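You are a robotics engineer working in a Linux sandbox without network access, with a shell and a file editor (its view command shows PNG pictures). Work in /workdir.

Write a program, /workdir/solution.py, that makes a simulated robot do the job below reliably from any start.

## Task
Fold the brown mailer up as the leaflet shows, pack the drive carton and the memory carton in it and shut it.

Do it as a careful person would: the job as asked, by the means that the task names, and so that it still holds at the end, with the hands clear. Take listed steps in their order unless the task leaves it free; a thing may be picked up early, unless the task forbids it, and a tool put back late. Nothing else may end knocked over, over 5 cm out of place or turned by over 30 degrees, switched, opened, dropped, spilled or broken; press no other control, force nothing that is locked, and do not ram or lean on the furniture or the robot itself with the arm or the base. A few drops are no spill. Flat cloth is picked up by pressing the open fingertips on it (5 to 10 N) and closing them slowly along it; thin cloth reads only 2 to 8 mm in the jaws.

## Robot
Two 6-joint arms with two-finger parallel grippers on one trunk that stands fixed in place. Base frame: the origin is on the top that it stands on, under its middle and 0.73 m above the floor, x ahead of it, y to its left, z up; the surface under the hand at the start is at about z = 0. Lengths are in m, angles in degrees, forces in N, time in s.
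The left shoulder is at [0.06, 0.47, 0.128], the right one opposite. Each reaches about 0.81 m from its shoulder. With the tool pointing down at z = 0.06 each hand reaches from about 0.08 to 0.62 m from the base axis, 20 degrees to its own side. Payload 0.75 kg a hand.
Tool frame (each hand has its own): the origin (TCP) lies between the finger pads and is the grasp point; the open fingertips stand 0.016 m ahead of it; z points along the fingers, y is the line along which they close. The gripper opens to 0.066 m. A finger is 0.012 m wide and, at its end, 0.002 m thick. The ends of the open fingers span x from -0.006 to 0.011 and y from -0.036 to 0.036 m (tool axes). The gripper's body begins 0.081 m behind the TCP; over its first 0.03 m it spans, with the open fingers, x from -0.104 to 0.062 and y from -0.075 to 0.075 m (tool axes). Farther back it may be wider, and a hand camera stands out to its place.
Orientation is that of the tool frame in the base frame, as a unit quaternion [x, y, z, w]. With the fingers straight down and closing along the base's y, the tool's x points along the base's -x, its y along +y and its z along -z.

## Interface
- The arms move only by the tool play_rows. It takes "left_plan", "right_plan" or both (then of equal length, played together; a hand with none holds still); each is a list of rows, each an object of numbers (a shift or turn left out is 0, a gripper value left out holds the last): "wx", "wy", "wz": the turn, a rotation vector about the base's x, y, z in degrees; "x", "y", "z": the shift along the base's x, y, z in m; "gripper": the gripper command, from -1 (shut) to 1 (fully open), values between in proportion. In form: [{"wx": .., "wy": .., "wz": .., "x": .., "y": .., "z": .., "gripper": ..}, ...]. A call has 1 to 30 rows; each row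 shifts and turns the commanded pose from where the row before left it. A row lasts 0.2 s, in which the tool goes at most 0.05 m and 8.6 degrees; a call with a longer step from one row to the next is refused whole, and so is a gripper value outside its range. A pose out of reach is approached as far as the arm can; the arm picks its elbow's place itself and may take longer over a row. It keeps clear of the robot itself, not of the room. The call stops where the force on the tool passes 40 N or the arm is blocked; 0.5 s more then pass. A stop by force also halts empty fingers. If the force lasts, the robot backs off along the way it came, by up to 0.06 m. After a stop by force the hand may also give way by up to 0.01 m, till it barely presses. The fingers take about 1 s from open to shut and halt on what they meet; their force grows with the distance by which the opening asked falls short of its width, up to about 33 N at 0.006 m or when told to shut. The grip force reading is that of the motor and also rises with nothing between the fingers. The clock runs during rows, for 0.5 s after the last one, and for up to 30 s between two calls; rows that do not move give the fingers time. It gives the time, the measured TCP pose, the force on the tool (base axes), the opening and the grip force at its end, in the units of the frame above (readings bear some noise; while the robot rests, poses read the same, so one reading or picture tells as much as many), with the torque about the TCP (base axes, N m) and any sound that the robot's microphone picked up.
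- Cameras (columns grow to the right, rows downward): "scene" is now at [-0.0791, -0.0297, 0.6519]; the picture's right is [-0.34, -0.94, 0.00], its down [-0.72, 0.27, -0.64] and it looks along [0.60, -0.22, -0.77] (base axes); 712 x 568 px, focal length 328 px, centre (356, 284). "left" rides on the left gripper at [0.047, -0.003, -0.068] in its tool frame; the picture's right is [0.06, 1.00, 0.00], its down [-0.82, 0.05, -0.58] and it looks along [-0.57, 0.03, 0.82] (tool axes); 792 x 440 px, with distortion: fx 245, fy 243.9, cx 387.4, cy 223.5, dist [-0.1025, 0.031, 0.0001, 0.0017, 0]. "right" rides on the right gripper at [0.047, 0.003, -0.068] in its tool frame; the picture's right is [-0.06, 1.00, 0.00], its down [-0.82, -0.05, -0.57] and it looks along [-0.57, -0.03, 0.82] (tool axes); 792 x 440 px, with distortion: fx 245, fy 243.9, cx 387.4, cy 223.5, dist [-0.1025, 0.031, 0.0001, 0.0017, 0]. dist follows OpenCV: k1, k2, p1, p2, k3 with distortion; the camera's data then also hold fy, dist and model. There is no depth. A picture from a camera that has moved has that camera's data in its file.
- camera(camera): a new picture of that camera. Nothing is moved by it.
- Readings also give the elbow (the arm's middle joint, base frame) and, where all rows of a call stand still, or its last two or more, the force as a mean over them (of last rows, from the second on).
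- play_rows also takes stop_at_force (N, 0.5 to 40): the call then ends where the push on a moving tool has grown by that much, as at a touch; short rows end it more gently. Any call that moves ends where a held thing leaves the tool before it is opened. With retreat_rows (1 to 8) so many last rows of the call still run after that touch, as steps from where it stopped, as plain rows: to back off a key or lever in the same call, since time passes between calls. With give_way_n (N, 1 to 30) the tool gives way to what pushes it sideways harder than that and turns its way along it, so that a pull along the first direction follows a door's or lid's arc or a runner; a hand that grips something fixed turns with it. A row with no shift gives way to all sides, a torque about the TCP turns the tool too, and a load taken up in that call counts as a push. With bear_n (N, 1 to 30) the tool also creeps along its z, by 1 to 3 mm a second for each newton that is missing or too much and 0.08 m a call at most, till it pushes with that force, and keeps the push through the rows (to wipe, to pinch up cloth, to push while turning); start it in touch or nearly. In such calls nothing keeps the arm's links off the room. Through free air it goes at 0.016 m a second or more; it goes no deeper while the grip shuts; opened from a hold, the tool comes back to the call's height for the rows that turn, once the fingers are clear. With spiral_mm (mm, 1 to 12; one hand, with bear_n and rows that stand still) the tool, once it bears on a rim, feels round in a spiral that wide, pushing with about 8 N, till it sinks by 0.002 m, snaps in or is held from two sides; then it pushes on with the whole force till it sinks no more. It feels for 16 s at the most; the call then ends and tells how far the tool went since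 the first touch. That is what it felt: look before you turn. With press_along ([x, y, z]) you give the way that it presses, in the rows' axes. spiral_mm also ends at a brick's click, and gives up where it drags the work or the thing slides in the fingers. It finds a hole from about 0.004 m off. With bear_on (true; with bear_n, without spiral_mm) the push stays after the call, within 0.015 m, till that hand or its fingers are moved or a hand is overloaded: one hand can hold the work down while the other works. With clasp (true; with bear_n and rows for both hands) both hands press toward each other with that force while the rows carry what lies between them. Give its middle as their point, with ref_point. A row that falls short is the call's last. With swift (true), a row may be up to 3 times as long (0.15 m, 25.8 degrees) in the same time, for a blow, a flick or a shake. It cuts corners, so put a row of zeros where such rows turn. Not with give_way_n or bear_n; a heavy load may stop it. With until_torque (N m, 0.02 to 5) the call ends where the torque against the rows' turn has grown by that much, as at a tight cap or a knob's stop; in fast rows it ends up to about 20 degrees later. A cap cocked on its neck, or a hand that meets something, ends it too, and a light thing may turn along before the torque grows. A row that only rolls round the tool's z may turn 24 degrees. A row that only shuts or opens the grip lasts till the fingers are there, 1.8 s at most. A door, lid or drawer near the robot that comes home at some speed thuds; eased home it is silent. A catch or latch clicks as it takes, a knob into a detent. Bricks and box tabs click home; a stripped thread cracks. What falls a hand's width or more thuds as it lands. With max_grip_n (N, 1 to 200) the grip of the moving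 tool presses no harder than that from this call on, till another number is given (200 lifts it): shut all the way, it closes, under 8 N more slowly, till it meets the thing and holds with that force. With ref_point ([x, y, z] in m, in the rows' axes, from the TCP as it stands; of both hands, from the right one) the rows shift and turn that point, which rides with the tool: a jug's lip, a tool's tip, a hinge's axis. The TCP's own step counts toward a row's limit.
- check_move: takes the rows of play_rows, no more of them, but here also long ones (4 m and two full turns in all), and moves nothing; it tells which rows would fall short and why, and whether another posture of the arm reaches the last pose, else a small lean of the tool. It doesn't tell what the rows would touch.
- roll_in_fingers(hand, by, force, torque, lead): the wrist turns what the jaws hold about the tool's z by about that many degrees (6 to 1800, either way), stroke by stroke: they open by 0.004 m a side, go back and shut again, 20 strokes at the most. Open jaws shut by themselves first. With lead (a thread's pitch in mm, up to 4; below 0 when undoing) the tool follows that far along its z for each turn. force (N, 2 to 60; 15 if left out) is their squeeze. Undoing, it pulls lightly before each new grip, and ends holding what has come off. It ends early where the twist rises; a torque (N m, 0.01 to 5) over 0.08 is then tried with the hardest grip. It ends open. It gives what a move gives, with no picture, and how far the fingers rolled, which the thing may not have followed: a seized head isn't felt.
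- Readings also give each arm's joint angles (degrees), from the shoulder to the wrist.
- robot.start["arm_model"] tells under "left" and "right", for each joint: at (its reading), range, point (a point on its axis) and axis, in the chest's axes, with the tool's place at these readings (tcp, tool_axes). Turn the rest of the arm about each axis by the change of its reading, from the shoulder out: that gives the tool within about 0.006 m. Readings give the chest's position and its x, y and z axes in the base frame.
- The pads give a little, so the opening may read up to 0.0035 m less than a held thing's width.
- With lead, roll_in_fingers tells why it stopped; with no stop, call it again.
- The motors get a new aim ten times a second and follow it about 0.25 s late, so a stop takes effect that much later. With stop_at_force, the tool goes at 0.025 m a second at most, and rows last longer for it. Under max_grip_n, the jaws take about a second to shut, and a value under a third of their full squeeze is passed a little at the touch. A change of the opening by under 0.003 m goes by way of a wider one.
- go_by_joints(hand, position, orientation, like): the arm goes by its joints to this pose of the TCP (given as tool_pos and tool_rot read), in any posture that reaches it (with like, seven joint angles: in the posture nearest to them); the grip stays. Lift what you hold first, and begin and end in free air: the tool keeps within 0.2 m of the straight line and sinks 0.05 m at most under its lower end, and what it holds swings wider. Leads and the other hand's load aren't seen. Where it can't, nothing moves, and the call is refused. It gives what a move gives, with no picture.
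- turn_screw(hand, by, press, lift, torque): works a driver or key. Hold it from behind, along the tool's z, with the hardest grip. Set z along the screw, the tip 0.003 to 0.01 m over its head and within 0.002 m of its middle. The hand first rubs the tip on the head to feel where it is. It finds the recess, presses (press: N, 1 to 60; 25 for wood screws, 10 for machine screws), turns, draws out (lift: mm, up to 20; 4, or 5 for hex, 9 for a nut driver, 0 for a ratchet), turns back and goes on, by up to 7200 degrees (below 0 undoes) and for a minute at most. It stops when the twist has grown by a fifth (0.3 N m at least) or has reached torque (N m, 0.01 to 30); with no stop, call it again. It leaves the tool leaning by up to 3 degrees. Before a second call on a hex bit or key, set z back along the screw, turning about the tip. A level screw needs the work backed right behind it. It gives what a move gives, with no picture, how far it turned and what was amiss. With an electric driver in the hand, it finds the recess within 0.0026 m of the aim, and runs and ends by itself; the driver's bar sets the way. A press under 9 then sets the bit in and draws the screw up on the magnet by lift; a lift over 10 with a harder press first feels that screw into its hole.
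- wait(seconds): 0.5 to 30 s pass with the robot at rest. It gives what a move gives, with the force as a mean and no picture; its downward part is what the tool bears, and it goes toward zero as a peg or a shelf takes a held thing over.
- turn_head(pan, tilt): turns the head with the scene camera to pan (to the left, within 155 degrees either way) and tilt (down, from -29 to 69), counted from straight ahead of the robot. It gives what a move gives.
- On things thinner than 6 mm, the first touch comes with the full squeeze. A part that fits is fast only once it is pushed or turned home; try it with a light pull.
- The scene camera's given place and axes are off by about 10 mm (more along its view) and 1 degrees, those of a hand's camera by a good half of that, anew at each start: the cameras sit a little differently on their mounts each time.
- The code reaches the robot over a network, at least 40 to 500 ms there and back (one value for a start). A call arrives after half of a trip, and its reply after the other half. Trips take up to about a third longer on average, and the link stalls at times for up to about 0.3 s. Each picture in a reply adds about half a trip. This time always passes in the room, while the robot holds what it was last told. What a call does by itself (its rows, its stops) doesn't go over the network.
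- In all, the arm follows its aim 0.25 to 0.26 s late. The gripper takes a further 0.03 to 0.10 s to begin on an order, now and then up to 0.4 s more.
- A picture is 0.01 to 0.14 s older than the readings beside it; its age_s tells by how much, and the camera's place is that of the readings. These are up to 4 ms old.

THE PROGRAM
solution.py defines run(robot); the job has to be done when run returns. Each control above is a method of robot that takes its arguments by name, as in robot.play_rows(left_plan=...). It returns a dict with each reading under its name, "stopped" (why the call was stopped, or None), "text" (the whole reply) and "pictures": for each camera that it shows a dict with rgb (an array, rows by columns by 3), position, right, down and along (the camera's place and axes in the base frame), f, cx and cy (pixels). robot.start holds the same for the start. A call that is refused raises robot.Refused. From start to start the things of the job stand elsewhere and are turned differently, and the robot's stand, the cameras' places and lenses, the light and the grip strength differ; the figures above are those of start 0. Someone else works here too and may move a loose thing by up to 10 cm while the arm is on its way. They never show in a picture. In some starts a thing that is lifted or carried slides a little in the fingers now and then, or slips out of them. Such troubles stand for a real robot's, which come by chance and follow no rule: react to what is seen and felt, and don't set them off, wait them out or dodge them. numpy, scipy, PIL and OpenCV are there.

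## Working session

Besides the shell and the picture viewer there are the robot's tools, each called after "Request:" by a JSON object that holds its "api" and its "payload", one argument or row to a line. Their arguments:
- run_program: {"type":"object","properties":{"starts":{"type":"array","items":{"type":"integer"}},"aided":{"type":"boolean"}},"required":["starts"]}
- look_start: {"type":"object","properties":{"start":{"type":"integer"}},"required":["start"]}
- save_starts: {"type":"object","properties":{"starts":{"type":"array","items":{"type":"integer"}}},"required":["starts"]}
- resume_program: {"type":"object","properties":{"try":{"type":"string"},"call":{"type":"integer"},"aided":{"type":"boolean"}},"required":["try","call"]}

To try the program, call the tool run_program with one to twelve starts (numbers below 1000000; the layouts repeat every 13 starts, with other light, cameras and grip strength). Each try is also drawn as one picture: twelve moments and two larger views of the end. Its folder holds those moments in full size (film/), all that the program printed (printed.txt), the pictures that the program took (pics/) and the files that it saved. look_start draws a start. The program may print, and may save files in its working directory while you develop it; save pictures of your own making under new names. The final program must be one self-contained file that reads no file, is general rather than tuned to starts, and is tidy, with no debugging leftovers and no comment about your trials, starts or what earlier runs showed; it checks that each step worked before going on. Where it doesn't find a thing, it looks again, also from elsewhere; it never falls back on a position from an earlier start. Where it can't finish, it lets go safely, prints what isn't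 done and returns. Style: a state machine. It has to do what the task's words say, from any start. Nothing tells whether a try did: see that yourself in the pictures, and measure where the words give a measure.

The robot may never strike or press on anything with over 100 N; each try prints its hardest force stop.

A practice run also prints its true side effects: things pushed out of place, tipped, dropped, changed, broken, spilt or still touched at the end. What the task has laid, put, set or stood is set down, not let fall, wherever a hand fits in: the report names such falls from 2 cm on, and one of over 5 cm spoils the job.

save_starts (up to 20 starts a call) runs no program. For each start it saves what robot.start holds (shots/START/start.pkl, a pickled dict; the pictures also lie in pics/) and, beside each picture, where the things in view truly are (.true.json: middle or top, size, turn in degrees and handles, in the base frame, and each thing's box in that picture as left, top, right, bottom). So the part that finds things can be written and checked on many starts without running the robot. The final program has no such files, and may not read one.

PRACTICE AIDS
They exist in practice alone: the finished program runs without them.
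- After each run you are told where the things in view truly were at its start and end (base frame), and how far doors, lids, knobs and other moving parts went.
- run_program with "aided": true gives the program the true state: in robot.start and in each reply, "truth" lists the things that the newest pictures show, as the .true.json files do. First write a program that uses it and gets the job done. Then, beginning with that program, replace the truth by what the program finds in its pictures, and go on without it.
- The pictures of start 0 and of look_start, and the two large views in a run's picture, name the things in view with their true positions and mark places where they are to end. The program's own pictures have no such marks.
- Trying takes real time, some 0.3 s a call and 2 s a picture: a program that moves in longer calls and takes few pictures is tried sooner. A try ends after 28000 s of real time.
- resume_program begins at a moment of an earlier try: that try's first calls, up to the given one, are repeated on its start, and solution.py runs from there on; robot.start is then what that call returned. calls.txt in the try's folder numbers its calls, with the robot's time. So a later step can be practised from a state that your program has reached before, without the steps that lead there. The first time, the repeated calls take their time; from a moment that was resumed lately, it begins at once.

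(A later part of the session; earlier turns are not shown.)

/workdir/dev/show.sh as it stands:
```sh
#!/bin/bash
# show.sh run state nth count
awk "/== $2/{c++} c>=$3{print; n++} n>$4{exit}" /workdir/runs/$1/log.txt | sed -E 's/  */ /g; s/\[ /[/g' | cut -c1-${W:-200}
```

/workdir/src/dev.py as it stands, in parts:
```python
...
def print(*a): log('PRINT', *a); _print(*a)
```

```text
truly, at the start (base frame, m): brown mailer middle [0.331, 0.002, 0.002], turned 82.0 degrees; drive carton middle [0.315, -0.391, 0.013], turned 81.0 degrees; brown mailer inside top [0.327, 0.003, 0.003], turned 82.0 degrees; memory carton middle [0.216, -0.375, 0.013], turned 81.0 degrees; order tray middle [0.265, -0.383, 0.006], turned 81.0 degrees; brown mailer left inner wall middle [0.304, -0.195, 0.002], turned to 0.0 degrees (shut 90.0, open 0.0); brown mailer left wall top middle [0.309, -0.161, 0.002], turned to 0.0 degrees (shut 90.0, open 0.0); brown mailer right inner wall middle [0.357, 0.2, 0.002], turned to 0.0 degrees (shut 90.0, open 0.0); brown mailer left outer wall middle [0.313, -0.127, 0.002], turned to -0.0 degrees (shut 90.0, open 0.0); brown mailer left front ear middle [0.403, -0.13, 0.002], turned to -0.0 degrees (shut 90.0, open 0.0); brown mailer right wall top middle [0.353, 0.166, 0.002], turned to 0.0 degrees (shut 90.0, open 0.0); brown mailer left back ear middle [0.226, -0.106, 0.002], turned to 0.0 degrees (shut 90.0, open 0.0); brown mailer right outer wall middle [0.348, 0.131, 0.002], turned to -0.0 degrees (shut 90.0, open 0.0); brown mailer right front ear middle [0.435, 0.11, 0.002], turned to -0.0 degrees (shut 90.0, open 0.0); brown mailer right back ear middle [0.259, 0.134, 0.002], turned to 0.0 degrees (shut 90.0, open 0.0)
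truly, at the end (base frame, m): brown mailer middle [0.258, 0.0, 0.002], turned 81.0 degrees; order tray middle [0.265, -0.383, 0.006], turned 81.0 degrees; brown mailer right wall top middle [0.273, 0.094, 0.065], turned to 79.5 degrees (shut 90.0, open 0.0); brown mailer left wall top middle [0.243, -0.094, 0.065], turned to 81.2 degrees (shut 90.0, open 0.0); brown mailer right outer wall middle [0.273, 0.097, 0.033], turned to 89.6 degrees (shut 90.0, open 0.0); brown mailer right inner wall middle [0.272, 0.091, 0.035], turned to 99.7 degrees (shut 90.0, open 0.0); brown mailer right front ear middle [0.309, 0.088, 0.035], turned to 89.7 degrees (shut 90.0, open 0.0); brown mailer left front ear middle [0.279, -0.099, 0.035], turned to 89.8 degrees (shut 90.0, open 0.0); brown mailer left outer wall middle [0.242, -0.097, 0.033], turned to 89.6 degrees (shut 90.0, open 0.0); brown mailer left inner wall middle [0.243, -0.09, 0.035], turned to 98.0 degrees (shut 90.0, open 0.0); brown mailer lid middle [0.253, 0.001, 0.062], turned to 94.9 degrees (shut 90.0, open 0.0); brown mailer front wall middle [0.32, -0.01, 0.033], turned to 83.3 degrees (shut 90.0, open 0.0); brown mailer tuck flap middle [0.311, -0.008, 0.032], turned to 84.1 degrees (shut 90.0, open 0.0); brown mailer back wall middle [0.198, 0.01, 0.033], turned to 87.4 degrees (shut 90.0, open 0.0)
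truly, parts that move: brown mailer left inner wall turns from 90 (shut) to 0 (open) degrees: 0 at the start, 0 to 109.7 on the way, 98 at the end; brown mailer left wall top turns from 90 (shut) to 0 (open) degrees: 0 at the start, 0 to 98.7 on the way, 81.2 at the end; brown mailer right inner wall turns from 90 (shut) to 0 (open) degrees: 0 at the start, 0 to 109.3 on the way, 99.7 at the end; brown mailer left outer wall turns from 90 (shut) to 0 (open) degrees: -0 at the start, -0.8 to 90.4 on the way, 89.6 at the end; brown mailer left front ear turns from 90 (shut) to 0 (open) degrees: -0 at the start, -6.2 to 165.2 on the way, 89.8 at the end; brown mailer right wall top turns from 90 (shut) to 0 (open) degrees: 0 at the start, 0 to 89.6 on the way, 79.5 at the end; brown mailer left back ear turns from 90 (shut) to 0 (open) degrees: 0 at the start, 0 to 150.1 on the way, 89.5 at the end; brown mailer right outer wall turns from 90 (shut) to 0 (open) degrees: -0 at the start, -5.6 to 90.4 on the way, 89.6 at the end
The mailer is folded, packed and shut.

start 61: the program ran to its end; ended at 692 s after 319 calls; force stops 0; side effects: none; picture: runs/099_start61/film.png
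truly, at the start (base frame, m): brown mailer middle [0.237, 0.065, 0.002], turned 115.0 degrees; drive carton middle [0.278, -0.294, 0.013], turned 156.0 degrees; brown mailer inside top [0.233, 0.064, 0.003], turned 115.0 degrees; memory carton middle [0.237, -0.386, 0.013], turned 156.0 degrees; brown mailer left outer wall middle [0.291, -0.053, 0.002], turned to -0.0 degrees (shut 90.0, open 0.0); brown mailer left front ear middle [0.368, -0.008, 0.002], turned to -0.0 degrees (shut 90.0, open 0.0); brown mailer left wall top middle [0.305, -0.085, 0.002], turned to 0.0 degrees (shut 90.0, open 0.0); brown mailer front wall middle [0.319, 0.103, 0.002], turned to 0.0 degrees (shut 90.0, open 0.0); brown mailer left back ear middle [0.206, -0.082, 0.002], turned to 0.0 degrees (shut 90.0, open 0.0); brown mailer left inner wall middle [0.32, -0.116, 0.002], turned to 0.0 degrees (shut 90.0, open 0.0); brown mailer back wall middle [0.154, 0.028, 0.002], turned to -0.0 degrees (shut 90.0, open 0.0); brown mailer left lid wing middle [0.119, -0.11, 0.002], turned to 0.0 degrees (shut 90.0, open 0.0); brown mailer right outer wall middle [0.182, 0.183, 0.002], turned to -0.0 degrees (shut 90.0, open 0.0); brown mailer right front ear middle [0.267, 0.213, 0.002], turned to -0.0 degrees (shut 90.0, open 0.0); brown mailer lid middle [0.073, -0.01, 0.002], turned to -0.0 degrees (shut 90.0, open 0.0); brown mailer right back ear middle [0.105, 0.138, 0.002], turned to 0.0 degrees (shut 90.0, open 0.0)
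truly, at the end (base frame, m): brown mailer middle [0.252, 0.003, 0.002], turned 76.0 degrees; order tray middle [0.257, -0.34, 0.006], turned 156.0 degrees; brown mailer right wall top middle [0.275, 0.096, 0.065], turned to 80.2 degrees (shut 90.0, open 0.0); brown mailer left wall top middle [0.23, -0.089, 0.065], turned to 82.4 degrees (shut 90.0, open 0.0); brown mailer right outer wall middle [0.276, 0.099, 0.033], turned to 89.6 degrees (shut 90.0, open 0.0); brown mailer right inner wall middle [0.274, 0.092, 0.035], turned to 99.1 degrees (shut 90.0, open 0.0); brown mailer left front ear middle [0.265, -0.097, 0.035], turned to 89.8 degrees (shut 90.0, open 0.0); brown mailer right front ear middle [0.31, 0.087, 0.035], turned to 89.6 degrees (shut 90.0, open 0.0); brown mailer left outer wall middle [0.229, -0.092, 0.033], turned to 89.6 degrees (shut 90.0, open 0.0); brown mailer left inner wall middle [0.231, -0.085, 0.034], turned to 96.9 degrees (shut 90.0, open 0.0); brown mailer lid middle [0.248, 0.005, 0.062], turned to 95.3 degrees (shut 90.0, open 0.0); brown mailer front wall middle [0.313, -0.011, 0.033], turned to 83.4 degrees (shut 90.0, open 0.0); brown mailer tuck flap middle [0.305, -0.009, 0.032], turned to 83.6 degrees (shut 90.0, open 0.0); brown mailer back wall middle [0.193, 0.018, 0.033], turned to 86.9 degrees (shut 90.0, open 0.0)
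truly, parts that move: brown mailer left outer wall turns from 90 (shut) to 0 (open) degrees: -0 at the start, -2 to 90.4 on the way, 89.6 at the end; brown mailer left front ear turns from 90 (shut) to 0 (open) degrees: -0 at the start, -5.9 to 164.9 on the way, 89.8 at the end; brown mailer left wall top turns from 90 (shut) to 0 (open) degrees: 0 at the start, 0 to 98.2 on the way, 82.4 at the end; brown mailer front wall turns from 90 (shut) to 0 (open) degrees: 0 at the start, 0 to 89.5 on the way, 83.4 at the end; brown mailer left back ear turns from 90 (shut) to 0 (open) degrees: 0 at the start, 0 to 153 on the way, 89.5 at the end; brown mailer left inner wall turns from 90 (shut) to 0 (open) degrees: 0 at the start, 0 to 104.1 on the way, 96.9 at the end; brown mailer back wall turns from 90 (shut) to 0 (open) degrees: -0 at the start, -0 to 129.1 on the way, 86.9 at the end; brown mailer left lid wing turns from 90 (shut) to 0 (open) degrees: 0 at the start, 0 to 95.8 on the way, 88.8 at the end
The mailer is folded, packed and shut.

start 62: the program ran to its end; ended at 800 s after 326 calls; force stops 0; side effects: none; picture: runs/099_start62/film.png
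truly, at the start (base frame, m): brown mailer middle [0.331, 0.054, 0.002], turned 88.0 degrees; drive carton middle [0.14, -0.302, 0.013], turned -94.0 degrees; brown mailer inside top [0.327, 0.054, 0.003], turned 88.0 degrees; memory carton middle [0.24, -0.309, 0.013], turned -94.0 degrees; brown mailer front wall middle [0.422, 0.05, 0.002], turned to -0.0 degrees (shut 90.0, open 0.0); brown mailer back wall middle [0.241, 0.058, 0.002], turned to -0.0 degrees (shut 90.0, open 0.0); brown mailer right outer wall middle [0.337, 0.184, 0.002], turned to -0.0 degrees (shut 90.0, open 0.0); brown mailer left outer wall middle [0.326, -0.076, 0.002], turned to -0.0 degrees (shut 90.0, open 0.0); brown mailer right front ear middle [0.426, 0.171, 0.002], turned to -0.0 degrees (shut 90.0, open 0.0); brown mailer left front ear middle [0.415, -0.071, 0.002], turned to -0.0 degrees (shut 90.0, open 0.0); brown mailer right back ear middle [0.248, 0.179, 0.002], turned to 0.0 degrees (shut 90.0, open 0.0); brown mailer right wall top middle [0.339, 0.219, 0.002], turned to 0.0 degrees (shut 90.0, open 0.0); brown mailer left back ear middle [0.237, -0.063, 0.002], turned to 0.0 degrees (shut 90.0, open 0.0); brown mailer left wall top middle [0.324, -0.111, 0.002], turned to 0.0 degrees (shut 90.0, open 0.0); brown mailer right inner wall middle [0.34, 0.253, 0.002], turned to 0.0 degrees (shut 90.0, open 0.0); brown mailer lid middle [0.152, 0.062, 0.002], turned to -0.0 degrees (shut 90.0, open 0.0)
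truly, at the end (base frame, m): brown mailer middle [0.24, 0.007, 0.002], turned 75.0 degrees; order tray middle [0.19, -0.306, 0.006], turned -94.0 degrees; brown mailer right wall top middle [0.264, 0.099, 0.065], turned to 81.4 degrees (shut 90.0, open 0.0); brown mailer right outer wall middle [0.265, 0.102, 0.033], turned to 89.6 degrees (shut 90.0, open 0.0); brown mailer left wall top middle [0.216, -0.085, 0.065], turned to 82.3 degrees (shut 90.0, open 0.0); brown mailer right inner wall middle [0.263, 0.095, 0.035], turned to 97.8 degrees (shut 90.0, open 0.0); brown mailer right front ear middle [0.299, 0.09, 0.035], turned to 89.8 degrees (shut 90.0, open 0.0); brown mailer left front ear middle [0.251, -0.094, 0.035], turned to 89.8 degrees (shut 90.0, open 0.0); brown mailer left outer wall middle [0.215, -0.089, 0.033], turned to 89.6 degrees (shut 90.0, open 0.0); brown mailer left inner wall middle [0.217, -0.082, 0.034], turned to 97.0 degrees (shut 90.0, open 0.0); brown mailer lid middle [0.236, 0.008, 0.062], turned to 94.8 degrees (shut 90.0, open 0.0); brown mailer front wall middle [0.301, -0.009, 0.033], turned to 83.4 degrees (shut 90.0, open 0.0); brown mailer back wall middle [0.182, 0.022, 0.033], turned to 87.5 degrees (shut 90.0, open 0.0); brown mailer tuck flap middle [0.293, -0.007, 0.032], turned to 84.2 degrees (shut 90.0, open 0.0)
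truly, parts that move: brown mailer front wall turns from 90 (shut) to 0 (open) degrees: -0 at the start, -0 to 89.4 on the way, 83.4 at the end; brown mailer back wall turns from 90 (shut) to 0 (open) degrees: -0 at the start, -0 to 129.1 on the way, 87.5 at the end; brown mailer right outer wall turns from 90 (shut) to 0 (open) degrees: -0 at the start, -6 to 90.4 on the way, 89.6 at the end; brown mailer left outer wall turns from 90 (shut) to 0 (open) degrees: -0 at the start, -3.1 to 90.4 on the way, 89.6 at the end; brown mailer right front ear turns from 90 (shut) to 0 (open) degrees: -0 at the start, -0 to 161 on the way, 89.8 at the end; brown mailer left front ear turns from 90 (shut) to 0 (open) degrees: -0 at the start, -0 to 164.8 on the way, 89.8 at the end; brown mailer right back ear turns from 90 (shut) to 0 (open) degrees: 0 at the start, 0 to 160.8 on the way, 89.5 at the end; brown mailer right wall top turns from 90 (shut) to 0 (open) degrees: 0 at the start, 0 to 90 on the way, 81.4 at the end
The mailer is folded, packed and shut.

start 63: the program ran to its end; ended at 621 s after 308 calls; force stops 0; side effects: none; picture: runs/099_start63/film.png
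truly, at the start (base frame, m): brown mailer middle [0.255, 0.075, 0.002], turned 70.0 degrees; drive carton middle [0.23, -0.284, 0.013], turned -150.0 degrees; brown mailer inside top [0.251, 0.076, 0.003], turned 70.0 degrees; memory carton middle [0.28, -0.371, 0.013], turned -150.0 degrees; brown mailer front wall middle [0.34, 0.044, 0.002], turned to 0.0 degrees (shut 90.0, open 0.0); brown mailer left front ear middle [0.297, -0.07, 0.002], turned to -0.0 degrees (shut 90.0, open 0.0); brown mailer right front ear middle [0.381, 0.158, 0.002], turned to -0.0 degrees (shut 90.0, open 0.0); brown mailer left outer wall middle [0.21, -0.047, 0.002], turned to -0.0 degrees (shut 90.0, open 0.0); brown mailer left wall top middle [0.198, -0.08, 0.002], turned to 0.0 degrees (shut 90.0, open 0.0); brown mailer right outer wall middle [0.3, 0.197, 0.002], turned to -0.0 degrees (shut 90.0, open 0.0); brown mailer back wall middle [0.17, 0.106, 0.002], turned to -0.0 degrees (shut 90.0, open 0.0); brown mailer left inner wall middle [0.186, -0.112, 0.002], turned to 0.0 degrees (shut 90.0, open 0.0); brown mailer right wall top middle [0.312, 0.23, 0.002], turned to 0.0 degrees (shut 90.0, open 0.0); brown mailer left back ear middle [0.129, -0.008, 0.002], turned to 0.0 degrees (shut 90.0, open 0.0); brown mailer right back ear middle [0.213, 0.22, 0.002], turned to 0.0 degrees (shut 90.0, open 0.0); brown mailer right inner wall middle [0.324, 0.262, 0.002], turned to 0.0 degrees (shut 90.0, open 0.0)
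truly, at the end (base frame, m): brown mailer middle [0.248, 0.001, 0.002], turned 79.0 degrees; order tray middle [0.255, -0.328, 0.006], turned -150.0 degrees; brown mailer right wall top middle [0.266, 0.094, 0.065], turned to 79.3 degrees (shut 90.0, open 0.0); brown mailer left wall top middle [0.23, -0.093, 0.065], turned to 81.2 degrees (shut 90.0, open 0.0); brown mailer right outer wall middle [0.266, 0.098, 0.033], turned to 89.6 degrees (shut 90.0, open 0.0); brown mailer left front ear middle [0.266, -0.099, 0.035], turned to 89.9 degrees (shut 90.0, open 0.0); brown mailer right inner wall middle [0.265, 0.091, 0.035], turned to 100.0 degrees (shut 90.0, open 0.0); brown mailer right front ear middle [0.301, 0.087, 0.035], turned to 89.7 degrees (shut 90.0, open 0.0); brown mailer left outer wall middle [0.23, -0.096, 0.033], turned to 89.6 degrees (shut 90.0, open 0.0); brown mailer left inner wall middle [0.231, -0.089, 0.035], turned to 98.0 degrees (shut 90.0, open 0.0); brown mailer lid middle [0.245, 0.001, 0.062], turned to 93.8 degrees (shut 90.0, open 0.0); brown mailer front wall middle [0.309, -0.011, 0.033], turned to 83.3 degrees (shut 90.0, open 0.0); brown mailer tuck flap middle [0.302, -0.01, 0.032], turned to 85.3 degrees (shut 90.0, open 0.0); brown mailer back wall middle [0.189, 0.012, 0.033], turned to 88.5 degrees (shut 90.0, open 0.0)
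truly, parts that move: brown mailer front wall turns from 90 (shut) to 0 (open) degrees: 0 at the start, 0 to 88.3 on the way, 83.3 at the end; brown mailer left front ear turns from 90 (shut) to 0 (open) degrees: -0 at the start, -5.2 to 165 on the way, 89.9 at the end; brown mailer right front ear turns from 90 (shut) to 0 (open) degrees: -0 at the start, -0 to 156.3 on the way, 89.7 at the end; brown mailer left outer wall turns from 90 (shut) to 0 (open) degrees: -0 at the start, -1.7 to 90.4 on the way, 89.6 at the end; brown mailer left wall top turns from 90 (shut) to 0 (open) degrees: 0 at the start, 0 to 98.9 on the way, 81.2 at the end; brown mailer right outer wall turns from 90 (shut) to 0 (open) degrees: -0 at the start, -6.2 to 90.4 on the way, 89.6 at the end; brown mailer back wall turns from 90 (shut) to 0 (open) degrees: -0 at the start, -0 to 127.4 on the way, 88.5 at the end; brown mailer left inner wall turns from 90 (shut) to 0 (open) degrees: 0 at the start, 0 to 110.3 on the way, 98 at the end
The mailer is folded, packed and shut.

start 64: the program ran to its end; ended at 631 s after 321 calls; force stops 0; side effects: none; picture: runs/099_start64/film.png
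truly, at the start (base frame, m): brown mailer middle [0.215, 0.014, 0.002], turned 103.0 degrees; drive carton middle [0.262, -0.32, 0.013], turned 93.0 degrees; brown mailer inside top [0.211, 0.013, 0.003], turned 103.0 degrees; memory carton middle [0.162, -0.324, 0.013], turned 93.0 degrees; order tray middle [0.212, -0.322, 0.006], turned 93.0 degrees; brown mailer left inner wall middle [0.261, -0.179, 0.002], turned to 0.0 degrees (shut 90.0, open 0.0); brown mailer left wall top middle [0.253, -0.146, 0.002], turned to 0.0 degrees (shut 90.0, open 0.0); brown mailer left outer wall middle [0.245, -0.112, 0.002], turned to -0.0 degrees (shut 90.0, open 0.0); brown mailer left front ear middle [0.33, -0.083, 0.002], turned to -0.0 degrees (shut 90.0, open 0.0); brown mailer left back ear middle [0.156, -0.124, 0.002], turned to 0.0 degrees (shut 90.0, open 0.0); brown mailer left lid wing middle [0.065, -0.134, 0.002], turned to 0.0 degrees (shut 90.0, open 0.0); brown mailer right front ear middle [0.274, 0.153, 0.002], turned to -0.0 degrees (shut 90.0, open 0.0); brown mailer right inner wall middle [0.17, 0.208, 0.002], turned to 0.0 degrees (shut 90.0, open 0.0); brown mailer right wall top middle [0.178, 0.175, 0.002], turned to 0.0 degrees (shut 90.0, open 0.0)
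truly, at the end (base frame, m): brown mailer middle [0.251, -0.005, 0.002], turned 90.0 degrees; drive carton middle [0.254, 0.024, 0.012], turned -1.0 degrees; brown mailer inside top [0.247, -0.005, 0.003], turned 90.0 degrees; memory carton middle [0.162, -0.324, 0.013], turned 93.0 degrees; brown mailer left lid wing middle [0.193, -0.116, 0.123], turned to 0.2 degrees (shut 90.0, open 0.0); brown mailer right lid wing middle [0.191, 0.105, 0.123], turned to 0.3 degrees (shut 90.0, open 0.0); order tray middle [0.212, -0.322, 0.006], turned 93.0 degrees; brown mailer left wall top middle [0.252, -0.1, 0.065], turned to 80.1 degrees (shut 90.0, open 0.0); brown mailer right wall top middle [0.25, 0.09, 0.065], turned to 79.5 degrees (shut 90.0, open 0.0); brown mailer left front ear middle [0.288, -0.1, 0.034], turned to 89.5 degrees (shut 90.0, open 0.0); brown mailer left outer wall middle [0.252, -0.103, 0.033], turned to 89.6 degrees (shut 90.0, open 0.0); brown mailer right front ear middle [0.287, 0.091, 0.034], turned to 89.5 degrees (shut 90.0, open 0.0); brown mailer left inner wall middle [0.252, -0.096, 0.035], turned to 99.1 degrees (shut 90.0, open 0.0); brown mailer right outer wall middle [0.25, 0.094, 0.033], turned to 89.6 degrees (shut 90.0, open 0.0); brown mailer right inner wall middle [0.25, 0.087, 0.035], turned to 99.7 degrees (shut 90.0, open 0.0); brown mailer left back ear middle [0.22, -0.1, 0.032], turned to 89.5 degrees (shut 90.0, open 0.0)
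truly, parts that move: brown mailer left inner wall turns from 90 (shut) to 0 (open) degrees: 0 at the start, 0 to 109.7 on the way, 99.1 at the end; brown mailer left wall top turns from 90 (shut) to 0 (open) degrees: 0 at the start, 0 to 98.6 on the way, 80.1 at the end; brown mailer left outer wall turns from 90 (shut) to 0 (open) degrees: -0 at the start, -2.3 to 90.4 on the way, 89.6 at the end; brown mailer left front ear turns from 90 (shut) to 0 (open) degrees: -0 at the start, -6.7 to 167.3 on the way, 89.5 at the end; brown mailer left back ear turns from 90 (shut) to 0 (open) degrees: 0 at the start, 0 to 149.2 on the way, 89.5 at the end; brown mailer left lid wing turns from 90 (shut) to 0 (open) degrees: 0 at the start, -0.1 to 1.2 on the way, 0.2 at the end; brown mailer right front ear turns from 90 (shut) to 0 (open) degrees: -0 at the start, -0 to 158.4 on the way, 89.5 at the end; brown mailer right inner wall turns from 90 (shut) to 0 (open) degrees: 0 at the start, 0 to 111.1 on the way, 99.7 at the end
stow: the drive carton does not lie in the box
fetch: the drive carton has been moved
fetch: the drive carton has been moved
fetch: the drive carton has been moved
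fetch: the drive carton has been moved
fetch: the drive carton has been moved
Not done: drive carton, memory carton, lid wings, tuck flap, lid
```

```bash
cd /workdir; W=170 dev/show.sh 099_start59 fetch 2 12; echo; W=170 dev/show.sh 099_start64 stow 1 24; echo; grep -E "carton|PRINT|mv stow\+1[01]" runs/099_start55/log.txt | sed -E 's/  */ /g' | head -30
```

```text
218 == fetch clock 460
219 mv fetch+2 L[44 290 181] e[-4 2 -9] F[2 0 6] o55.3 R[26 -279 191] e[-2 2 1] F[10 8 3] o60.1
220 look fetch+3 fit 1.31 (249 -5 y2.0 t0 l0 r0) err [2 -1 0] [0 0 0]
223 mv fetch+11 R[58 -418 133] e[0 -1 -1] F[3 -1 6] o66.1
227 mv fetch+11 R[58 -417 73] e[-2 0 -1] F[12 3 0] o66.1
PRINT fetch: the memory carton has been moved
228 == recover clock 470
229 mv withdraw+7 L[37 292 169] e[-4 2 -9] F[2 -1 7] o55.3
230 mv withdraw+8 L[48 288 193] e[2 0 3] F[0 -1 -8] o55.3
231 mv withdraw+7 R[59 -417 164] e[3 0 0] F[1 1 -8] o66.1
232 mv withdraw+8 R[28 -280 189] e[2 0 -1] F[-7 -6 -5] o66.1
233 look recover+25 fit 1.31 (249 -5 y2.1 t0 l0 r0) err [2 -1 0] [0 0 0]
233 == press_tabs clock 476

213 == stow clock 460
214 mv stow+5 R[40 -147 125] e[0 3 0] F[-8 -11 -5] o51.9
218 mv stow+7 R[15 32 90] e[0 2 8] F[-9 -21 -5] o51.9
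219 carton dri [4 31 88 -1 7]
219 look stow+7 fit 1.25 (262 -4 y-0.2 t0 l0 r0) err [0 -1 0] [0 0 0]
220 mv stow+9 R[15 27 40] e[0 -3 0] F[1 3 6] o51.9
224 mv stow+10 R[15 29 12] e[1 -1 -5] F[-8 -15 4] o52.0
225 mv stow+11 R[-1 27 12] e[9 -3 4] F[10 14 15] o52.2
226 mv stow+12 R[-9 29 7] e[1 -1 -1] F[-1 -3 4] o59.9
227 mv stow+14 R[31 33 110] e[1 3 0] F[-14 -26 -7] o59.9
228 carton dri [3 29 12 -2 0]
228 look stow+15 fit 1.29 (245 -6 y-0.0 t0 l0 r0) err [-1 0 0] [0 0 0]
230 mv stow+17 R[38 -174 148] e[-2 -4 -2] F[7 12 3] o59.9
PRINT stow: the drive carton does not lie in the box
230 == recover clock 489
231 mv withdraw+7 L[44 291 193] e[1 0 0] F[-1 -1 -5] o55.1
232 mv withdraw+8 L[38 291 189] e[-2 0 -1] F[4 -1 5] o55.1
233 mv withdraw+7 R[26 -182 219] e[-2 -2 1] F[0 0 -9] o59.9
234 mv withdraw+8 R[39 -280 189] e[-1 -1 -1] F[9 8 6] o59.9
235 look recover+25 fit 1.29 (245 -6 y-0.0 t0 l0 r0) err [0 0 0] [0 0 1]
235 == press_tabs clock 495
235 == fetch clock 495
236 mv fetch+2 L[41 290 191] e[2 -1 1] F[-10 7 -6] o55.1 R[41 -280 191] e[2 -1 1] F[-7 -8 -8] o59.9
237 look fetch+3 fit 1.29 (246 -6 y0.0 t0 l0 r0) err [0 0 0] [0 0 1]
239 mv search+5 R[13 -321 190] e[-1 2 0] F[-9 -4 -6] o59.9

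218 carton dri [ 5 29 85 0 1]
223 mv stow+10 R[15 27 10] e[ 1 -3 -7] F[ 5 11 17] o52.7
224 mv stow+11 R[ 0 27 9] e[10 -3 1] F[12 17 18] o52.7
227 carton dri [ 1 25 12 -1 0]
PRINT stow: the drive carton does not lie in the box
258 carton dri [-12 27 84 -3 0]
264 mv stow+10 R[15 30 17] e[1 0 0] F[-2 -5 -8] o52.5
265 mv stow+11 R[-5 29 10] e[ 5 -1 2] F[ 7 10 5] o52.5
268 carton dri [-3 27 12 -4 0]
PRINT stow: the drive carton does not lie in the box
308 carton mem [ 1 -37 82 0 0]
310 mv stow+10 R[ 13 -35 17] e[-1 0 0] F[2 4 5] o44.5
311 mv stow+11 R[ 8 -36 12] e[ 5 -1 4] F[ 8 10 14] o44.5
314 carton mem [ -7 -37 12 -1 0]
336 carton dri [-5 30 12 -2 0]
336 carton mem [ -8 -35 12 0 0]
362 carton mem [ -6 -37 12 0 0]
PRINT The mailer is folded, packed and shut.
```

```bash
cd /workdir; grep -n "==" runs/099_start58/log.txt | awk '{printf "%s:%s ", $1,$3}' | cut -c1-1500; echo; W=200 dev/show.sh 099_start58 lay_back 1 42
```

```text
1:0:survey 12:25:align 19:32:lift_ear 29:44:raise_front 44:61:grip_front 52:69:raise_back 66:85:fold_ears 76:98:lay_back 89:110:raise_side 94:114:roll_inner 111:134:hand_over 120:145:fold_ears 130:159:lay_back 135:163:raise_side 140:168:roll_inner 150:176:recover 154:179:lay_back 159:183:roll_inner 170:194:recover 174:197:lay_back 179:201:roll_inner 190:212:recover 194:215:lay_back 199:219:roll_inner 215:235:recover 219:238:lay_back 224:242:roll_inner 249:271:leave_wall 255:276:set_down 261:281:press_tabs 275:301:recover 281:306:press_tabs 295:324:recover 301:329:press_tabs 320:354:fetch 329:374:stow 343:391:recover 349:396:press_tabs 350:396:fetch 353:398:take_wall 359:407:set_down 365:412:press_tabs 366:412:fetch 373:422:fetch 382:437:stow 395:452:fetch 398:454:fold_wings 405:464:recover 416:475:fetch 419:477:fold_wings 426:483:recover 437:494:fetch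 440:496:fold_wings 447:504:recover 459:516:fetch 463:518:fold_wings 470:525:recover 482:537:fold_wings 489:547:give_up 498:554:end 

98 == lay_back clock 212
99 mv lay_back+3 L[109 46 104] e[-1 -1 -1] r[0 0 0] F[9 -7 -3] o1.6/24
100 mv lay_back+4 L[37 46 84] e[-1 0 1] r[0 1 0] F[5 0 3] o1.6/24
101 mv lay_back+5 L[54 45 15] e[5 -1 1] r[0 0 0] F[11 0 0] o1.6/24
102 look lay_back+6 fit 1.17 (424 63 y3.6 t92 l-0 r0) err [0 0 0] [1 0 0] F=73/74 B=92/91
103 mv lay_back+8 L[65 45 20] e[9 -2 1] r[-1 -1 0] F[12 -2 -1] o1.6/24
104 mv lay_back+8 L[65 44 19] e[12 -2 0] r[-1 -1 0] F[15 3 -1] o1.6/24
105 mv lay_back+9 L[64 41 -8] e[12 -5 -1] r[-1 -1 1] F[-1 2 3] o1.6/24
106 mv lay_back+9 L[62 41 17] e[18 -5 1] r[-1 -2 1] F[18 -5 0] o2.0/24
107 look lay_back+9 fit 1.22 (423 60 y3.1 t78 l-0 r0) err [-1 0 0] [1 0 0] F=84/84 B=78/77
108 mv lay_back+9 L[62 45 25] e[18 -4 4] r[-1 -2 1] F[4 -4 -1] o2.4/24
109 mv lay_back+9 L[63 44 20] e[24 -4 3] r[-1 -3 1] F[20 5 1] o2.5/24
110 look lay_back+9 fit 1.20 (422 60 y3.0 t80 l-0 r0) err [-1 0 0] [1 0 0]
110 == raise_side clock 235
111 mv raise_side+9 R[33 -200 -28] e[-2 0 -3] F[6 1 -1] o0.2
112 mv raise_side+11 R[40 -107 83] e[3 0 -3] F[-2 -11 10] o0.2
113 mv raise_side+13 R[29 -176 75] e[-6 -1 5] F[-1 9 -12] o0.2
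114 look raise_side+14 fit 1.20 (422 60 y2.9 t80 l-0 r1) err [-1 -1 1] [0 0 0] r.be=77/87 r.S=45/46
114 == roll_inner clock 245
116 mv roll_inner+6 R[-4 -192 43] e[-2 0 0] F[7 2 1] o49.3
117 mv roll_inner+10 R[-2 -121 73] e[0 0 -1] F[6 -10 4] o49.2
118 mv roll_inner+12 L[56 46 40] e[25 -5 3] r[-1 -3 1] F[23 -2 0] o2.6/24
119 look roll_inner+12 fit 1.18 (423 61 y3.9 t91 l0 r1) err [0 -1 1] [0 0 -1] F=87/84 B=91/90 r.fe=89/90 r.be=90/90 r.S=89/89
120 mv roll_inner+13 R[-8 -76 61] e[-3 1 2] F[5 -12 3] o51.6
121 look roll_inner+14 fit 1.16 (423 62 y3.9 t91 l0 r0) err [0 0 2] [0 0 0] r.top=74/68 r.in=9/19
122 !! roll_inner+15 stopped in row 6 (right hand): the held thing left the tool [] [1.5 0.4 1.7] [1. 9.1 -3. ]
123 mv roll_inner+15 R[-14 -79 35] e[-3 2 5] F[-6 -8 6] o36.3
124 look roll_inner+16 fit 1.16 (427 67 y6.1 t91 l0 r0) err [-1 -1 1] [0 -1 0] r.top=99/82 r.in=26/42
128 mv roll_inner+17 R[-13 -85 12] e[4 4 0] F[16 -1 10] o25.2
129 mv roll_inner+18 R[-26 -99 26] e[-8 -4 -6] F[-4 21 -9] o12.6
130 look roll_inner+19 fit 1.05 (428 66 y9.2 t91 l-0 r-0) err [0 -3 1] [-1 0 0] l.S=-8/0 r.top=69/78 r.in=109/100
131 mv seat_tabs+3 R[-26 -93 34] e[-7 -4 -4] F[-1 21 -8] o8.7/24
132 mv seat_tabs+4 R[-26 -93 34] e[-7 -5 -4] F[-1 16 -7] o9.5/11
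133 mv seat_tabs+6 R[-28 -97 32] e[-2 0 -2] F[12 -11 10] o20.0
134 mv seat_tabs+8 R[-43 -101 29] e[-17 -7 -5] F[-9 21 -7] o21.4
134 == hand_over clock 291
138 mv hand_over+2 R[-8 -93 14] e[2 1 0] F[5 -12 6] o23.8
139 mv hand_over+3 R[-9 -94 13] e[1 1 -1] F[5 -11 7] o8.4/24
140 mv hand_over+5 L[43 51 24] e[6 -2 2] r[0 0 1] F[4 0 0] o50.3
141 mv hand_over+6 L[55 95 88] e[2 -1 -1] r[0 0 1] F[-10 -10 -1] o50.3
142 mv hand_over+7 L[136 236 45] e[5 -2 -1] r[1 0 0] F[-7 6 7] o50.3
143 look hand_over+9 fit 1.16 (427 68 y9.0 t91 l0 r0) err [0 -1 0] [0 0 0] F=83/82
144 mv hand_over+11 R[-43 -143 88] e[5 -2 -5] r[-1 -1 1] F[2 -10 16] o8.4/24
```

```bash
cd /workdir; sed -n 120,180p runs/099_start58/log.txt | sed -E 's/  */ /g; s/\[ /[/g' | cut -c1-200 | grep -v push_ear | head -50
```

```text
145 == fold_ears clock 312
156 mv fold_ears+7 L[-6 206 71] e[-6 1 -4] F[10 -6 -3] o66.2
158 look fold_ears+8 fit 0.91 (318 -1 y-1.8 t1 l1 r-0) err [0 0 0] [0 0 0] B=86/90 l.w=56/0 l.S=1/0
159 mv fold_ears+12 L[44 247 124] e[4 -3 4] F[1 -2 -8] o0.0
159 == lay_back clock 343
160 mv lay_back+11 R[-11 -97 19] e[5 -2 -3] r[-1 0 -1] F[7 8 -8] o8.4/24
161 mv lay_back+12 R[21 -96 47] e[2 -3 3] r[0 0 0] F[1 -1 6] o8.4/24
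162 mv lay_back+13 R[-21 -97 8] e[11 -1 -1] r[0 -1 0] F[12 -1 2] o8.5/24
163 look lay_back+14 fit 1.12 (397 0 y1.2 t84 l-1 r0) err [0 0 1] [0 1 0]
163 == raise_side clock 351
165 mv raise_side+9 L[36 199 -27] e[1 -1 -2] F[-3 7 12] o0.0
166 mv raise_side+11 L[38 108 83] e[1 1 -3] F[-1 12 8] o0.0
167 mv raise_side+13 L[35 175 74] e[0 0 4] F[-2 -10 -9] o0.0
168 look raise_side+14 fit 1.12 (396 3 y2.8 t85 l-1 r-0) err [-1 1 0] [0 0 0] l.fe=79/87 l.S=45/44
168 == roll_inner clock 362
169 mv roll_inner+6 L[-2 192 41] e[2 0 -1] F[2 9 4] o50.3
170 mv roll_inner+10 L[-4 121 65] e[0 1 -4] F[8 11 1] o49.5
171 mv roll_inner+12 R[-9 -97 14] e[10 -2 -3] r[0 -1 -1] F[10 -1 -1] o8.7/24
172 mv roll_inner+12 R[-9 -97 9] e[15 -2 -4] r[0 -2 -1] F[16 -6 4] o8.7/24
173 look roll_inner+12 fit 1.23 (399 -1 y0.7 t88 l0 r-0) err [-1 1 0] [0 0 1] B=88/87 l.fe=90/90 l.be=90/90 l.w=84/0 l.S=90/89
174 !! roll_inner+13 stopped in row 7 (left hand): the force on the tool passed its limit at 40 N [] [-0.4 -0.3 -3.5] [-0.6 -7.2 1.1]
175 !! roll_inner+13 stopped in row 6 (left hand): the force on the tool passed its limit at 40 N [] [-0.9 -5. -3.3] [0.2 -5.3 0.6]
176 !! roll_inner+13 stopped in row 9 (left hand): the force on the tool passed its limit at 40 N [] [-1.3 -2.5 1. ] [1.1 -1.3 -0.1]
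PRINT roll_inner: a hand does not get where it should: stopped in row 9 (left hand): the force on the tool passed its limit at 40 N
176 == recover clock 385
177 mv withdraw+7 L[104 125 111] e[-3 -4 0] F[-9 -1 0] o46.3
178 mv withdraw+8 L[133 282 64] e[4 -5 4] F[-7 4 8] o46.3
179 look recover+14 fit 1.05 (423 -19 y-1.4 t88 l0 r0) err [0 2 2] [1 0 0] l.fe=82/90 l.be=85/90
179 == lay_back clock 391
180 mv lay_back+11 R[8 -95 11] e[-4 4 0] r[0 0 0] F[-10 1 -1] o8.4/24
181 mv lay_back+12 R[-1 -79 30] e[0 3 -2] r[0 0 0] F[2 -12 1] o8.4/24
182 mv lay_back+13 R[-17 -99 10] e[-1 1 0] r[0 0 -1] F[7 1 1] o8.4/24
183 look lay_back+14 fit 1.05 (404 -4 y-1.8 t86 l1 r-1) err [-1 2 0] [1 0 0] B=84/84 l.be=82/90
183 == roll_inner clock 399
186 mv roll_inner+6 L[-3 192 42] e[0 0 0] F[4 8 3] o49.5
187 mv roll_inner+10 L[-2 122 68] e[2 1 0] F[8 10 4] o48.8
188 mv roll_inner+12 R[-9 -100 15] e[1 -1 -2] r[0 0 0] F[8 0 -1] o8.5/24
189 mv roll_inner+12 R[-9 -99 11] e[4 -1 -2] r[0 0 0] F[12 -7 2] o8.5/24
190 mv roll_inner+12 R[-9 -98 10] e[7 0 -3] r[0 -1 0] F[16 -13 4] o8.5/24
191 look roll_inner+12 fit 1.13 (404 -6 y-1.6 t90 l-0 r-1) err [0 1 1] [0 0 1] B=90/89 l.fe=89/90 l.be=89/90 l.w=76/0 l.S=88/89
192 !! roll_inner+13 stopped in row 7 (left hand): the force on the tool passed its limit at 40 N [] [2.2 -4.1 -2.4] [-1.1 -5.5 1.4]
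193 !! roll_inner+13 stopped in row 6 (left hand): the force on the tool passed its limit at 40 N [] [-0.1 -2.1 -2.7] [-1.8 -6.2 1.2]
194 !! roll_inner+13 stopped in row 8 (left hand): the force on the tool passed its limit at 40 N [] [1.6 -1.9 1.4] [0.3 -2. 1.1]
PRINT roll_inner: a hand does not get where it should: stopped in row 8 (left hand): the force on the tool passed its limit at 40 N
194 == recover clock 427
195 mv withdraw+7 L[110 126 122] e[-2 -4 9] F[-10 -2 -2] o49.9
196 mv withdraw+8 L[134 284 70] e[1 -2 1] F[-7 4 8] o49.9
197 look recover+14 fit 1.04 (423 -23 y-3.5 t90 l-0 r0) err [-1 2 1] [1 0 0] F=83/79 l.fe=82/90 l.be=87/90
197 == lay_back clock 434
198 mv lay_back+11 R[13 -95 11] e[-4 3 0] r[0 0 0] F[-10 0 0] o8.1/24
```

```bash
cd /workdir; sed -n 394,425p runs/099_start58/log.txt | sed -E 's/  */ /g; s/\[ /[/g' | cut -c1-200
```

```text
452 mv stow+17 R[37 -171 150] e[-3 -1 0] F[10 12 2] o52.4
452 == fetch clock 890
453 mv fetch+2 L[46 283 192] e[3 0 2] F[-7 7 -7] o0.0 R[14 -286 192] e[-2 0 2] F[10 8 3] o52.4
454 look fetch+3 fit 1.07 (255 -0 y2.9 t0 l0 r0) err [0 -1 0] [0 0 -1]
454 == fold_wings clock 892
455 look fold_wings+5 fit 1.10 (255 -0 y3.0 t0 l0 r0) err [0 -1 0] [0 0 -1]
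458 mv fold_wings+6 L[-65 123 186] e[0 -2 2] F[-4 11 -7] o39.9 R[-65 -124 185] e[0 1 1] F[2 3 -7] o40.4
459 look fold_wings+6 fit 1.14 (255 -0 y3.3 t0 l0 r0) err [-1 -1 0] [0 0 0]
463 mv fold_wings+8 L[-62 117 141] e[2 -1 1] F[-4 6 -3] o39.9 R[-65 -118 139] e[-1 0 0] F[-3 0 4] o40.4
464 mv fold_wings+9 L[-61 116 142] e[3 -2 3] F[-2 4 -1] o0.1 R[-65 -118 138] e[-1 -1 -1] F[0 3 8] o2.3/24
PRINT fold_wings: the lid's wings are not gripped
464 == recover clock 907
465 mv withdraw+7 L[-60 125 212] e[2 -3 1] F[0 -2 -8] o0.1
466 mv withdraw+8 L[44 287 190] e[-2 4 0] F[8 -8 5] o0.1
467 mv leave_lid+2 R[-65 -119 138] e[-1 -1 -2] F[-1 0 4] o36.1
468 mv leave_lid+4 R[-64 -124 177] e[0 0 1] F[2 4 -8] o36.1
469 mv leave_lid+5 R[-67 -195 176] e[-3 0 -1] F[6 11 2] o36.1
470 mv withdraw+7 R[-71 -197 174] e[-3 -2 -2] F[8 10 3] o36.1
471 mv withdraw+8 R[16 -286 194] e[2 0 4] F[-9 -6 -6] o36.1
472 mv look_at_lid+2 L[96 133 134] e[1 -2 -1] F[-12 5 -2] o65.5
474 look look_at_lid+3 fit 1.02 (255 0 y2.8 t0 l0 r0) err [-2 1 0] [0 0 0] Lid=7/2 Flap=-1/4
475 look recover+9 fit 1.14 (256 -1 y3.0 t0 l0 r0) err [-1 0 0] [0 0 0] l.w=88/6 r.w=0/1
475 == fetch clock 922
476 mv fetch+2 L[47 283 195] e[3 -1 5] F[3 0 -8] o65.5 R[12 -287 187] e[-1 -2 -3] F[0 2 5] o36.1
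477 look fetch+3 fit 1.15 (256 -1 y3.0 t0 l0 r0) err [0 0 0] [0 0 0]
477 == fold_wings clock 938
478 look fold_wings+5 fit 1.15 (257 -1 y3.0 t0 l0 r0) err [0 0 0] [0 0 0]
480 mv fold_wings+6 L[-63 125 181] e[1 0 -3] F[7 -14 4] o39.6 R[-66 -124 182] e[1 2 -2] F[2 0 6] o40.1
481 look fold_wings+6 fit 1.18 (256 -1 y2.9 t0 l0 r0) err [0 0 0] [0 0 0]
482 mv fold_wings+8 L[-62 120 140] e[1 2 1] F[1 -1 7] o39.6 R[-67 -119 141] e[-1 -1 2] F[1 -1 6] o40.1
483 mv fold_wings+9 L[-63 120 139] e[1 2 -1] F[1 -2 6] o0.0 R[-67 -119 140] e[-1 -1 0] F[-1 -3 5] o2.4/24
PRINT fold_wings: the lid's wings are not gripped
```

```bash
cd /workdir; sed -n 116,123p runs/099_start58/log.txt | sed -E 's/  */ /g; s/\[ /[/g' | cut -c1-160 | head -0; awk '/== hand_over/{f=1} f&&/look hand_over\+12|push_ear|look fold_ears/{print} /== lay_back/&&f{exit}' runs/099_start58/log.txt | sed -E 's/  */ /g; s/\[ /[/g' | cut -c1-160; echo; for d in runs/09[5789]*; do awk -v n=$(basename $d) '/== hand_over/{f=1} f&&/mv push_ear\+14/&&!a{a=$0} f&&/look fold_ears/{gsub(/  +/," ",a); gsub(/\[ /,"[",a); sub(/.*push_ear\+14/,"",a); w=""; if(match($0,/l\.w=[-0-9]+/)) w=substr($0,RSTART,RLENGTH); print n,a,w; exit}' $d/log.txt; done | grep "l.w"; grep -l "r.w=[1-9][0-9]*/0" runs/09[5789]*/log.txt
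```

```text
145 look hand_over+12 fit 1.22 (318 -1 y-1.1 t1 l1 r-0) err [1 0 -2] [0 0 0]
147 mv push_ear+12 L[-93 126 41] e[0 -1 0] F[-9 6 3] o0.0
148 mv push_ear+14 L[-41 63 36] e[-2 1 -2] F[4 2 2] o0.0
149 mv push_ear+15 L[-29 168 48] e[-4 -2 -2] F[11 -6 -5] o0.0
153 mv push_ear+12 L[88 126 41] e[3 -2 4] F[-2 -1 -9] o0.0
154 mv push_ear+14 L[45 64 44] e[0 2 3] F[-12 10 2] o0.0
155 mv push_ear+15 L[23 169 52] e[-2 -1 2] F[11 -7 -7] o0.0
158 look fold_ears+8 fit 0.91 (318 -1 y-1.8 t1 l1 r-0) err [0 0 0] [0 0 0] B=86/90 l.w=56/0 l.S=1/0

099_start58  L[-41 63 36] e[-2 1 -2] F[4 2 2] o0.0 l.w=56
runs/098_start55/log.txt
```

```bash
cd /workdir; for d in runs/09[35789]*; do awk -v n=$(basename $d | sed 's/_start/\//') '/== hand_over/{f=1} f&&/look hand_over\+12/{t=$0; gsub(/  +/," ",t); sub(/.*fit /,"",t); sub(/err.*\]/,"",t)} f&&/mv push_ear\+14/&&!a{a=$0} f&&/look fold_ears/{gsub(/  +/," ",a); gsub(/\[ /,"[",a); sub(/.*push_ear\+14/,"",a); sub(/F.*/,"",a); w=""; if(match($0,/l\.w=[-0-9]+/)) w=substr($0,RSTART,RLENGTH); print n,t,a,w; exit}' $d/log.txt; done | tail -26; ls runs/099_start58/pics | awk -F_ '$1>140 && $1<175' | grep png | tr '\n' ' '
```

```text
097/42 1.22 (313 -2 y-0.9 t1 l1 r0)   L[-40 62 40] e[0 -1 1]  
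097/43 1.24 (314 2 y0.2 t2 l2 r-0)   L[-41 61 40] e[-3 -2 2]  
097/44 1.18 (320 2 y-0.9 t1 l1 r-0)   L[-38 64 37] e[1 1 -1]  
097/45 1.25 (315 1 y-0.1 t0 l0 r0)   L[-39 63 37] e[-1 1 -2]  
097/47 1.13 (320 3 y-0.7 t2 l2 r0)   L[-39 62 36] e[-1 -1 -1]  
097/54 1.15 (310 -1 y0.1 t2 l1 r-1)   L[-41 63 37] e[-3 1 -1]  
098/46 1.25 (318 3 y-1.0 t0 l1 r-0)   L[-39 62 35] e[0 0 -4]  
098/48 1.22 (313 -2 y0.4 t0 l1 r-0)   L[-38 63 36] e[0 0 -2]  
098/49 1.21 (313 3 y-0.3 t1 l1 r-1)   L[-40 64 36] e[-2 2 -2]  
098/50 1.21 (315 2 y-0.8 t0 l0 r0)   L[-39 61 40] e[0 -2 2]  
098/51 1.26 (312 -1 y-0.9 t1 l2 r-1)   L[-41 61 37] e[-2 -2 -1]  
098/52 1.20 (311 1 y-0.2 t0 l1 r-0)   L[-41 63 39] e[-2 1 0]  
098/53 1.19 (313 2 y-0.9 t0 l1 r-1)   L[-41 64 36] e[-2 1 -3]  
098/55 1.29 (320 3 y-0.2 t1 l1 r-0)  B=83/84  L[-45 63 37] e[-2 0 -3]  
098/56 1.20 (310 3 y-0.6 t1 l1 r-0)   L[-40 62 37] e[-2 0 -1]  
098/67 1.23 (312 -4 y-0.4 t2 l1 r-1)   L[-38 64 36] e[0 2 -2]  
099/53 1.18 (318 4 y-0.8 t1 l2 r1)   L[-37 63 35] e[0 1 -3]  
099/55 1.25 (317 1 y-1.7 t0 l1 r-0)   L[-42 64 37] e[-3 2 -2]  
099/57 1.26 (320 -5 y-1.5 t0 l1 r-0)   L[-39 60 41] e[0 -3 3]  
099/58 1.22 (318 -1 y-1.1 t1 l1 r-0)   L[-41 63 36] e[-2 1 -2]  l.w=56
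099/59 1.28 (308 -1 y0.5 t1 l0 r-0)   L[-37 63 36] e[2 1 -2]  
099/60 1.18 (317 2 y-1.4 t1 l1 r0)   L[-41 64 36] e[-2 1 -2]  
099/61 1.26 (317 5 y-0.5 t1 l2 r-1)   L[-40 63 35] e[-2 1 -4]  
099/62 1.23 (318 1 y-1.3 t0 l1 r-0)   L[-41 64 37] e[-1 1 -2]  
099/63 1.24 (317 0 y-0.2 t2 l2 r-0)   L[-38 61 39] e[0 -1 1]  
099/64 1.22 (313 -0 y-0.6 t1 l1 r-0)   L[-39 61 37] e[-1 -1 -2]  
142_scene.png 144_scene.png 147_scene.png 153_scene.png 167_scene.png 169_scene.png 
```

```bash
cd /workdir; sed -n 1,24p dev/dry.py | cut -c1-420; sed -n 63,80p dev/dry.py | cut -c1-300; python3 - <<'E'
import cv2,glob,numpy as np
R='/workdir/runs/099_start58/pics/'
fs=sorted(glob.glob(R+'*.png')); print([f.split('/')[-1] for f in fs if 150<int(f.split('/')[-1][:3])<172])
E
```

```text
#!/usr/bin/env python3
"""dry run of solution.py on a perfect robot: reach, wrist singularity, hand clearance"""
import sys,os,pickle,glob,numpy as np
from scipy.spatial.transform import Rotation as Rot
os.makedirs('/tmp/dry',exist_ok=True); os.chdir('/tmp/dry'); sys.path.insert(0,'/workdir')
import solution as S
def hull(op):
    h=op/2
    parts=[]
    for s in (-1,1):
        parts.append(np.array([(x,s*y,z) for z,xs,ys in ((.016,(-.003,.009),(h,h+.002)),(-.06,(-.028,.028),(h,h+.034))) for x in xs for y in ys]))
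    box=lambda xs,ys,zs: np.array([(x,y,z) for x in xs for y in ys for z in zs])
    parts+=[box((-.02,.02),(-.075,.075),(-.072,-.108)),np.array([(x,y,z) for z,xs in ((-.08,(-.104,-.07)),(-.135,(-.135,-.07))) for x in xs for y in (-.023,.023)]),box((.03,.062),(-.012,.012),(-.06,-.09)),box((-.035,.035),(-.035,.035),(-.108,-.26))]
    return parts
def cloud(op):
    u=np.linspace(0,1,5); W=np.array([[a*b*c for a in (1-i,i) for b in (1-j,j) for c in (1-k,k)] for i in u for j in u for k in u])
    return np.concatenate([W@p for p in hull(op)])
from scipy.spatial import cKDTree
PN=['f-','f+','rail','d405','cam','wrist']
import cv2
G=[(i,(x/1e3,y/1e3,.0015)) for i,p in enumerate(S.PANELS.values()) for x in range(-294,123,5) for y in range(-230,231,5) if cv2.pointPolygonTest(np.float32(p[3]),(x,y),False)>=0]
GP=np.array([g[0] for g in G]); GX=np.array([g[1] for g in G])
class Dry:
    Refused=RuntimeError
            if low[h]<.012: w.append('%s body low %.0f'%(h,low[h]*1e3))
        if gap<float(os.environ.get('GAP',.02)): w.append('gap %.0f %s'%(gap*1e3,who))
        if w: S.log(self.n,'WARN',S.where(),*w)
    return dict(text='',stopped=None,pictures={a.get('camera'):None})
S.DevRig.call=call; S.Arm.FRICTION=S.Arm.FRICTION*0; S.require=lambda c,p:None
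LAY=dict(x=331,y=2,yaw=-7.7) if len(sys.argv)<3 else dict(zip(('x','y','yaw'),map(float,sys.argv[2:5])))
S.Eyes.view=lambda s,n: type('V',(),{})(); S.Eyes.register=lambda *a:0; S.Eyes.calibrate=lambda s,v,b:dict(LAY); S.hunt_shape=lambda *a:[dict(LAY)]; S.agreement=lambda *a:1
S.find_carton=lambda v,c,*a: S.on_table(*{'d':(.315,-.391),'m':(.216,-.375)}['dm'[c.hue<100]],81); S.Job.in_box=lambda s,c,p: s.state=='stow'; S.Job.is_loaded=lambda s: s.load is not None
S.brown_cover=lambda v,s,e:-abs(s[e]-80); S.DevJob.save=lambda s:None
_l=S.DevJob.load.__func__
def load(cls,*a):
    g=_l(cls,*a)
    for arm in g.arms.values(): arm.command=arm.reading; arm.lag=arm.lag*0; arm.aim=arm.joints
    return g
S.DevJob.load=classmethod(load)
S.run(Dry()); print(open('log.txt').read() if sys.argv[1:2]==['v'] else ''.join(l for l in open('log.txt') if 'WARN' in l or 'PRINT' in l) or 'ok')
['153_scene.png', '167_scene.png', '169_scene.png']
```

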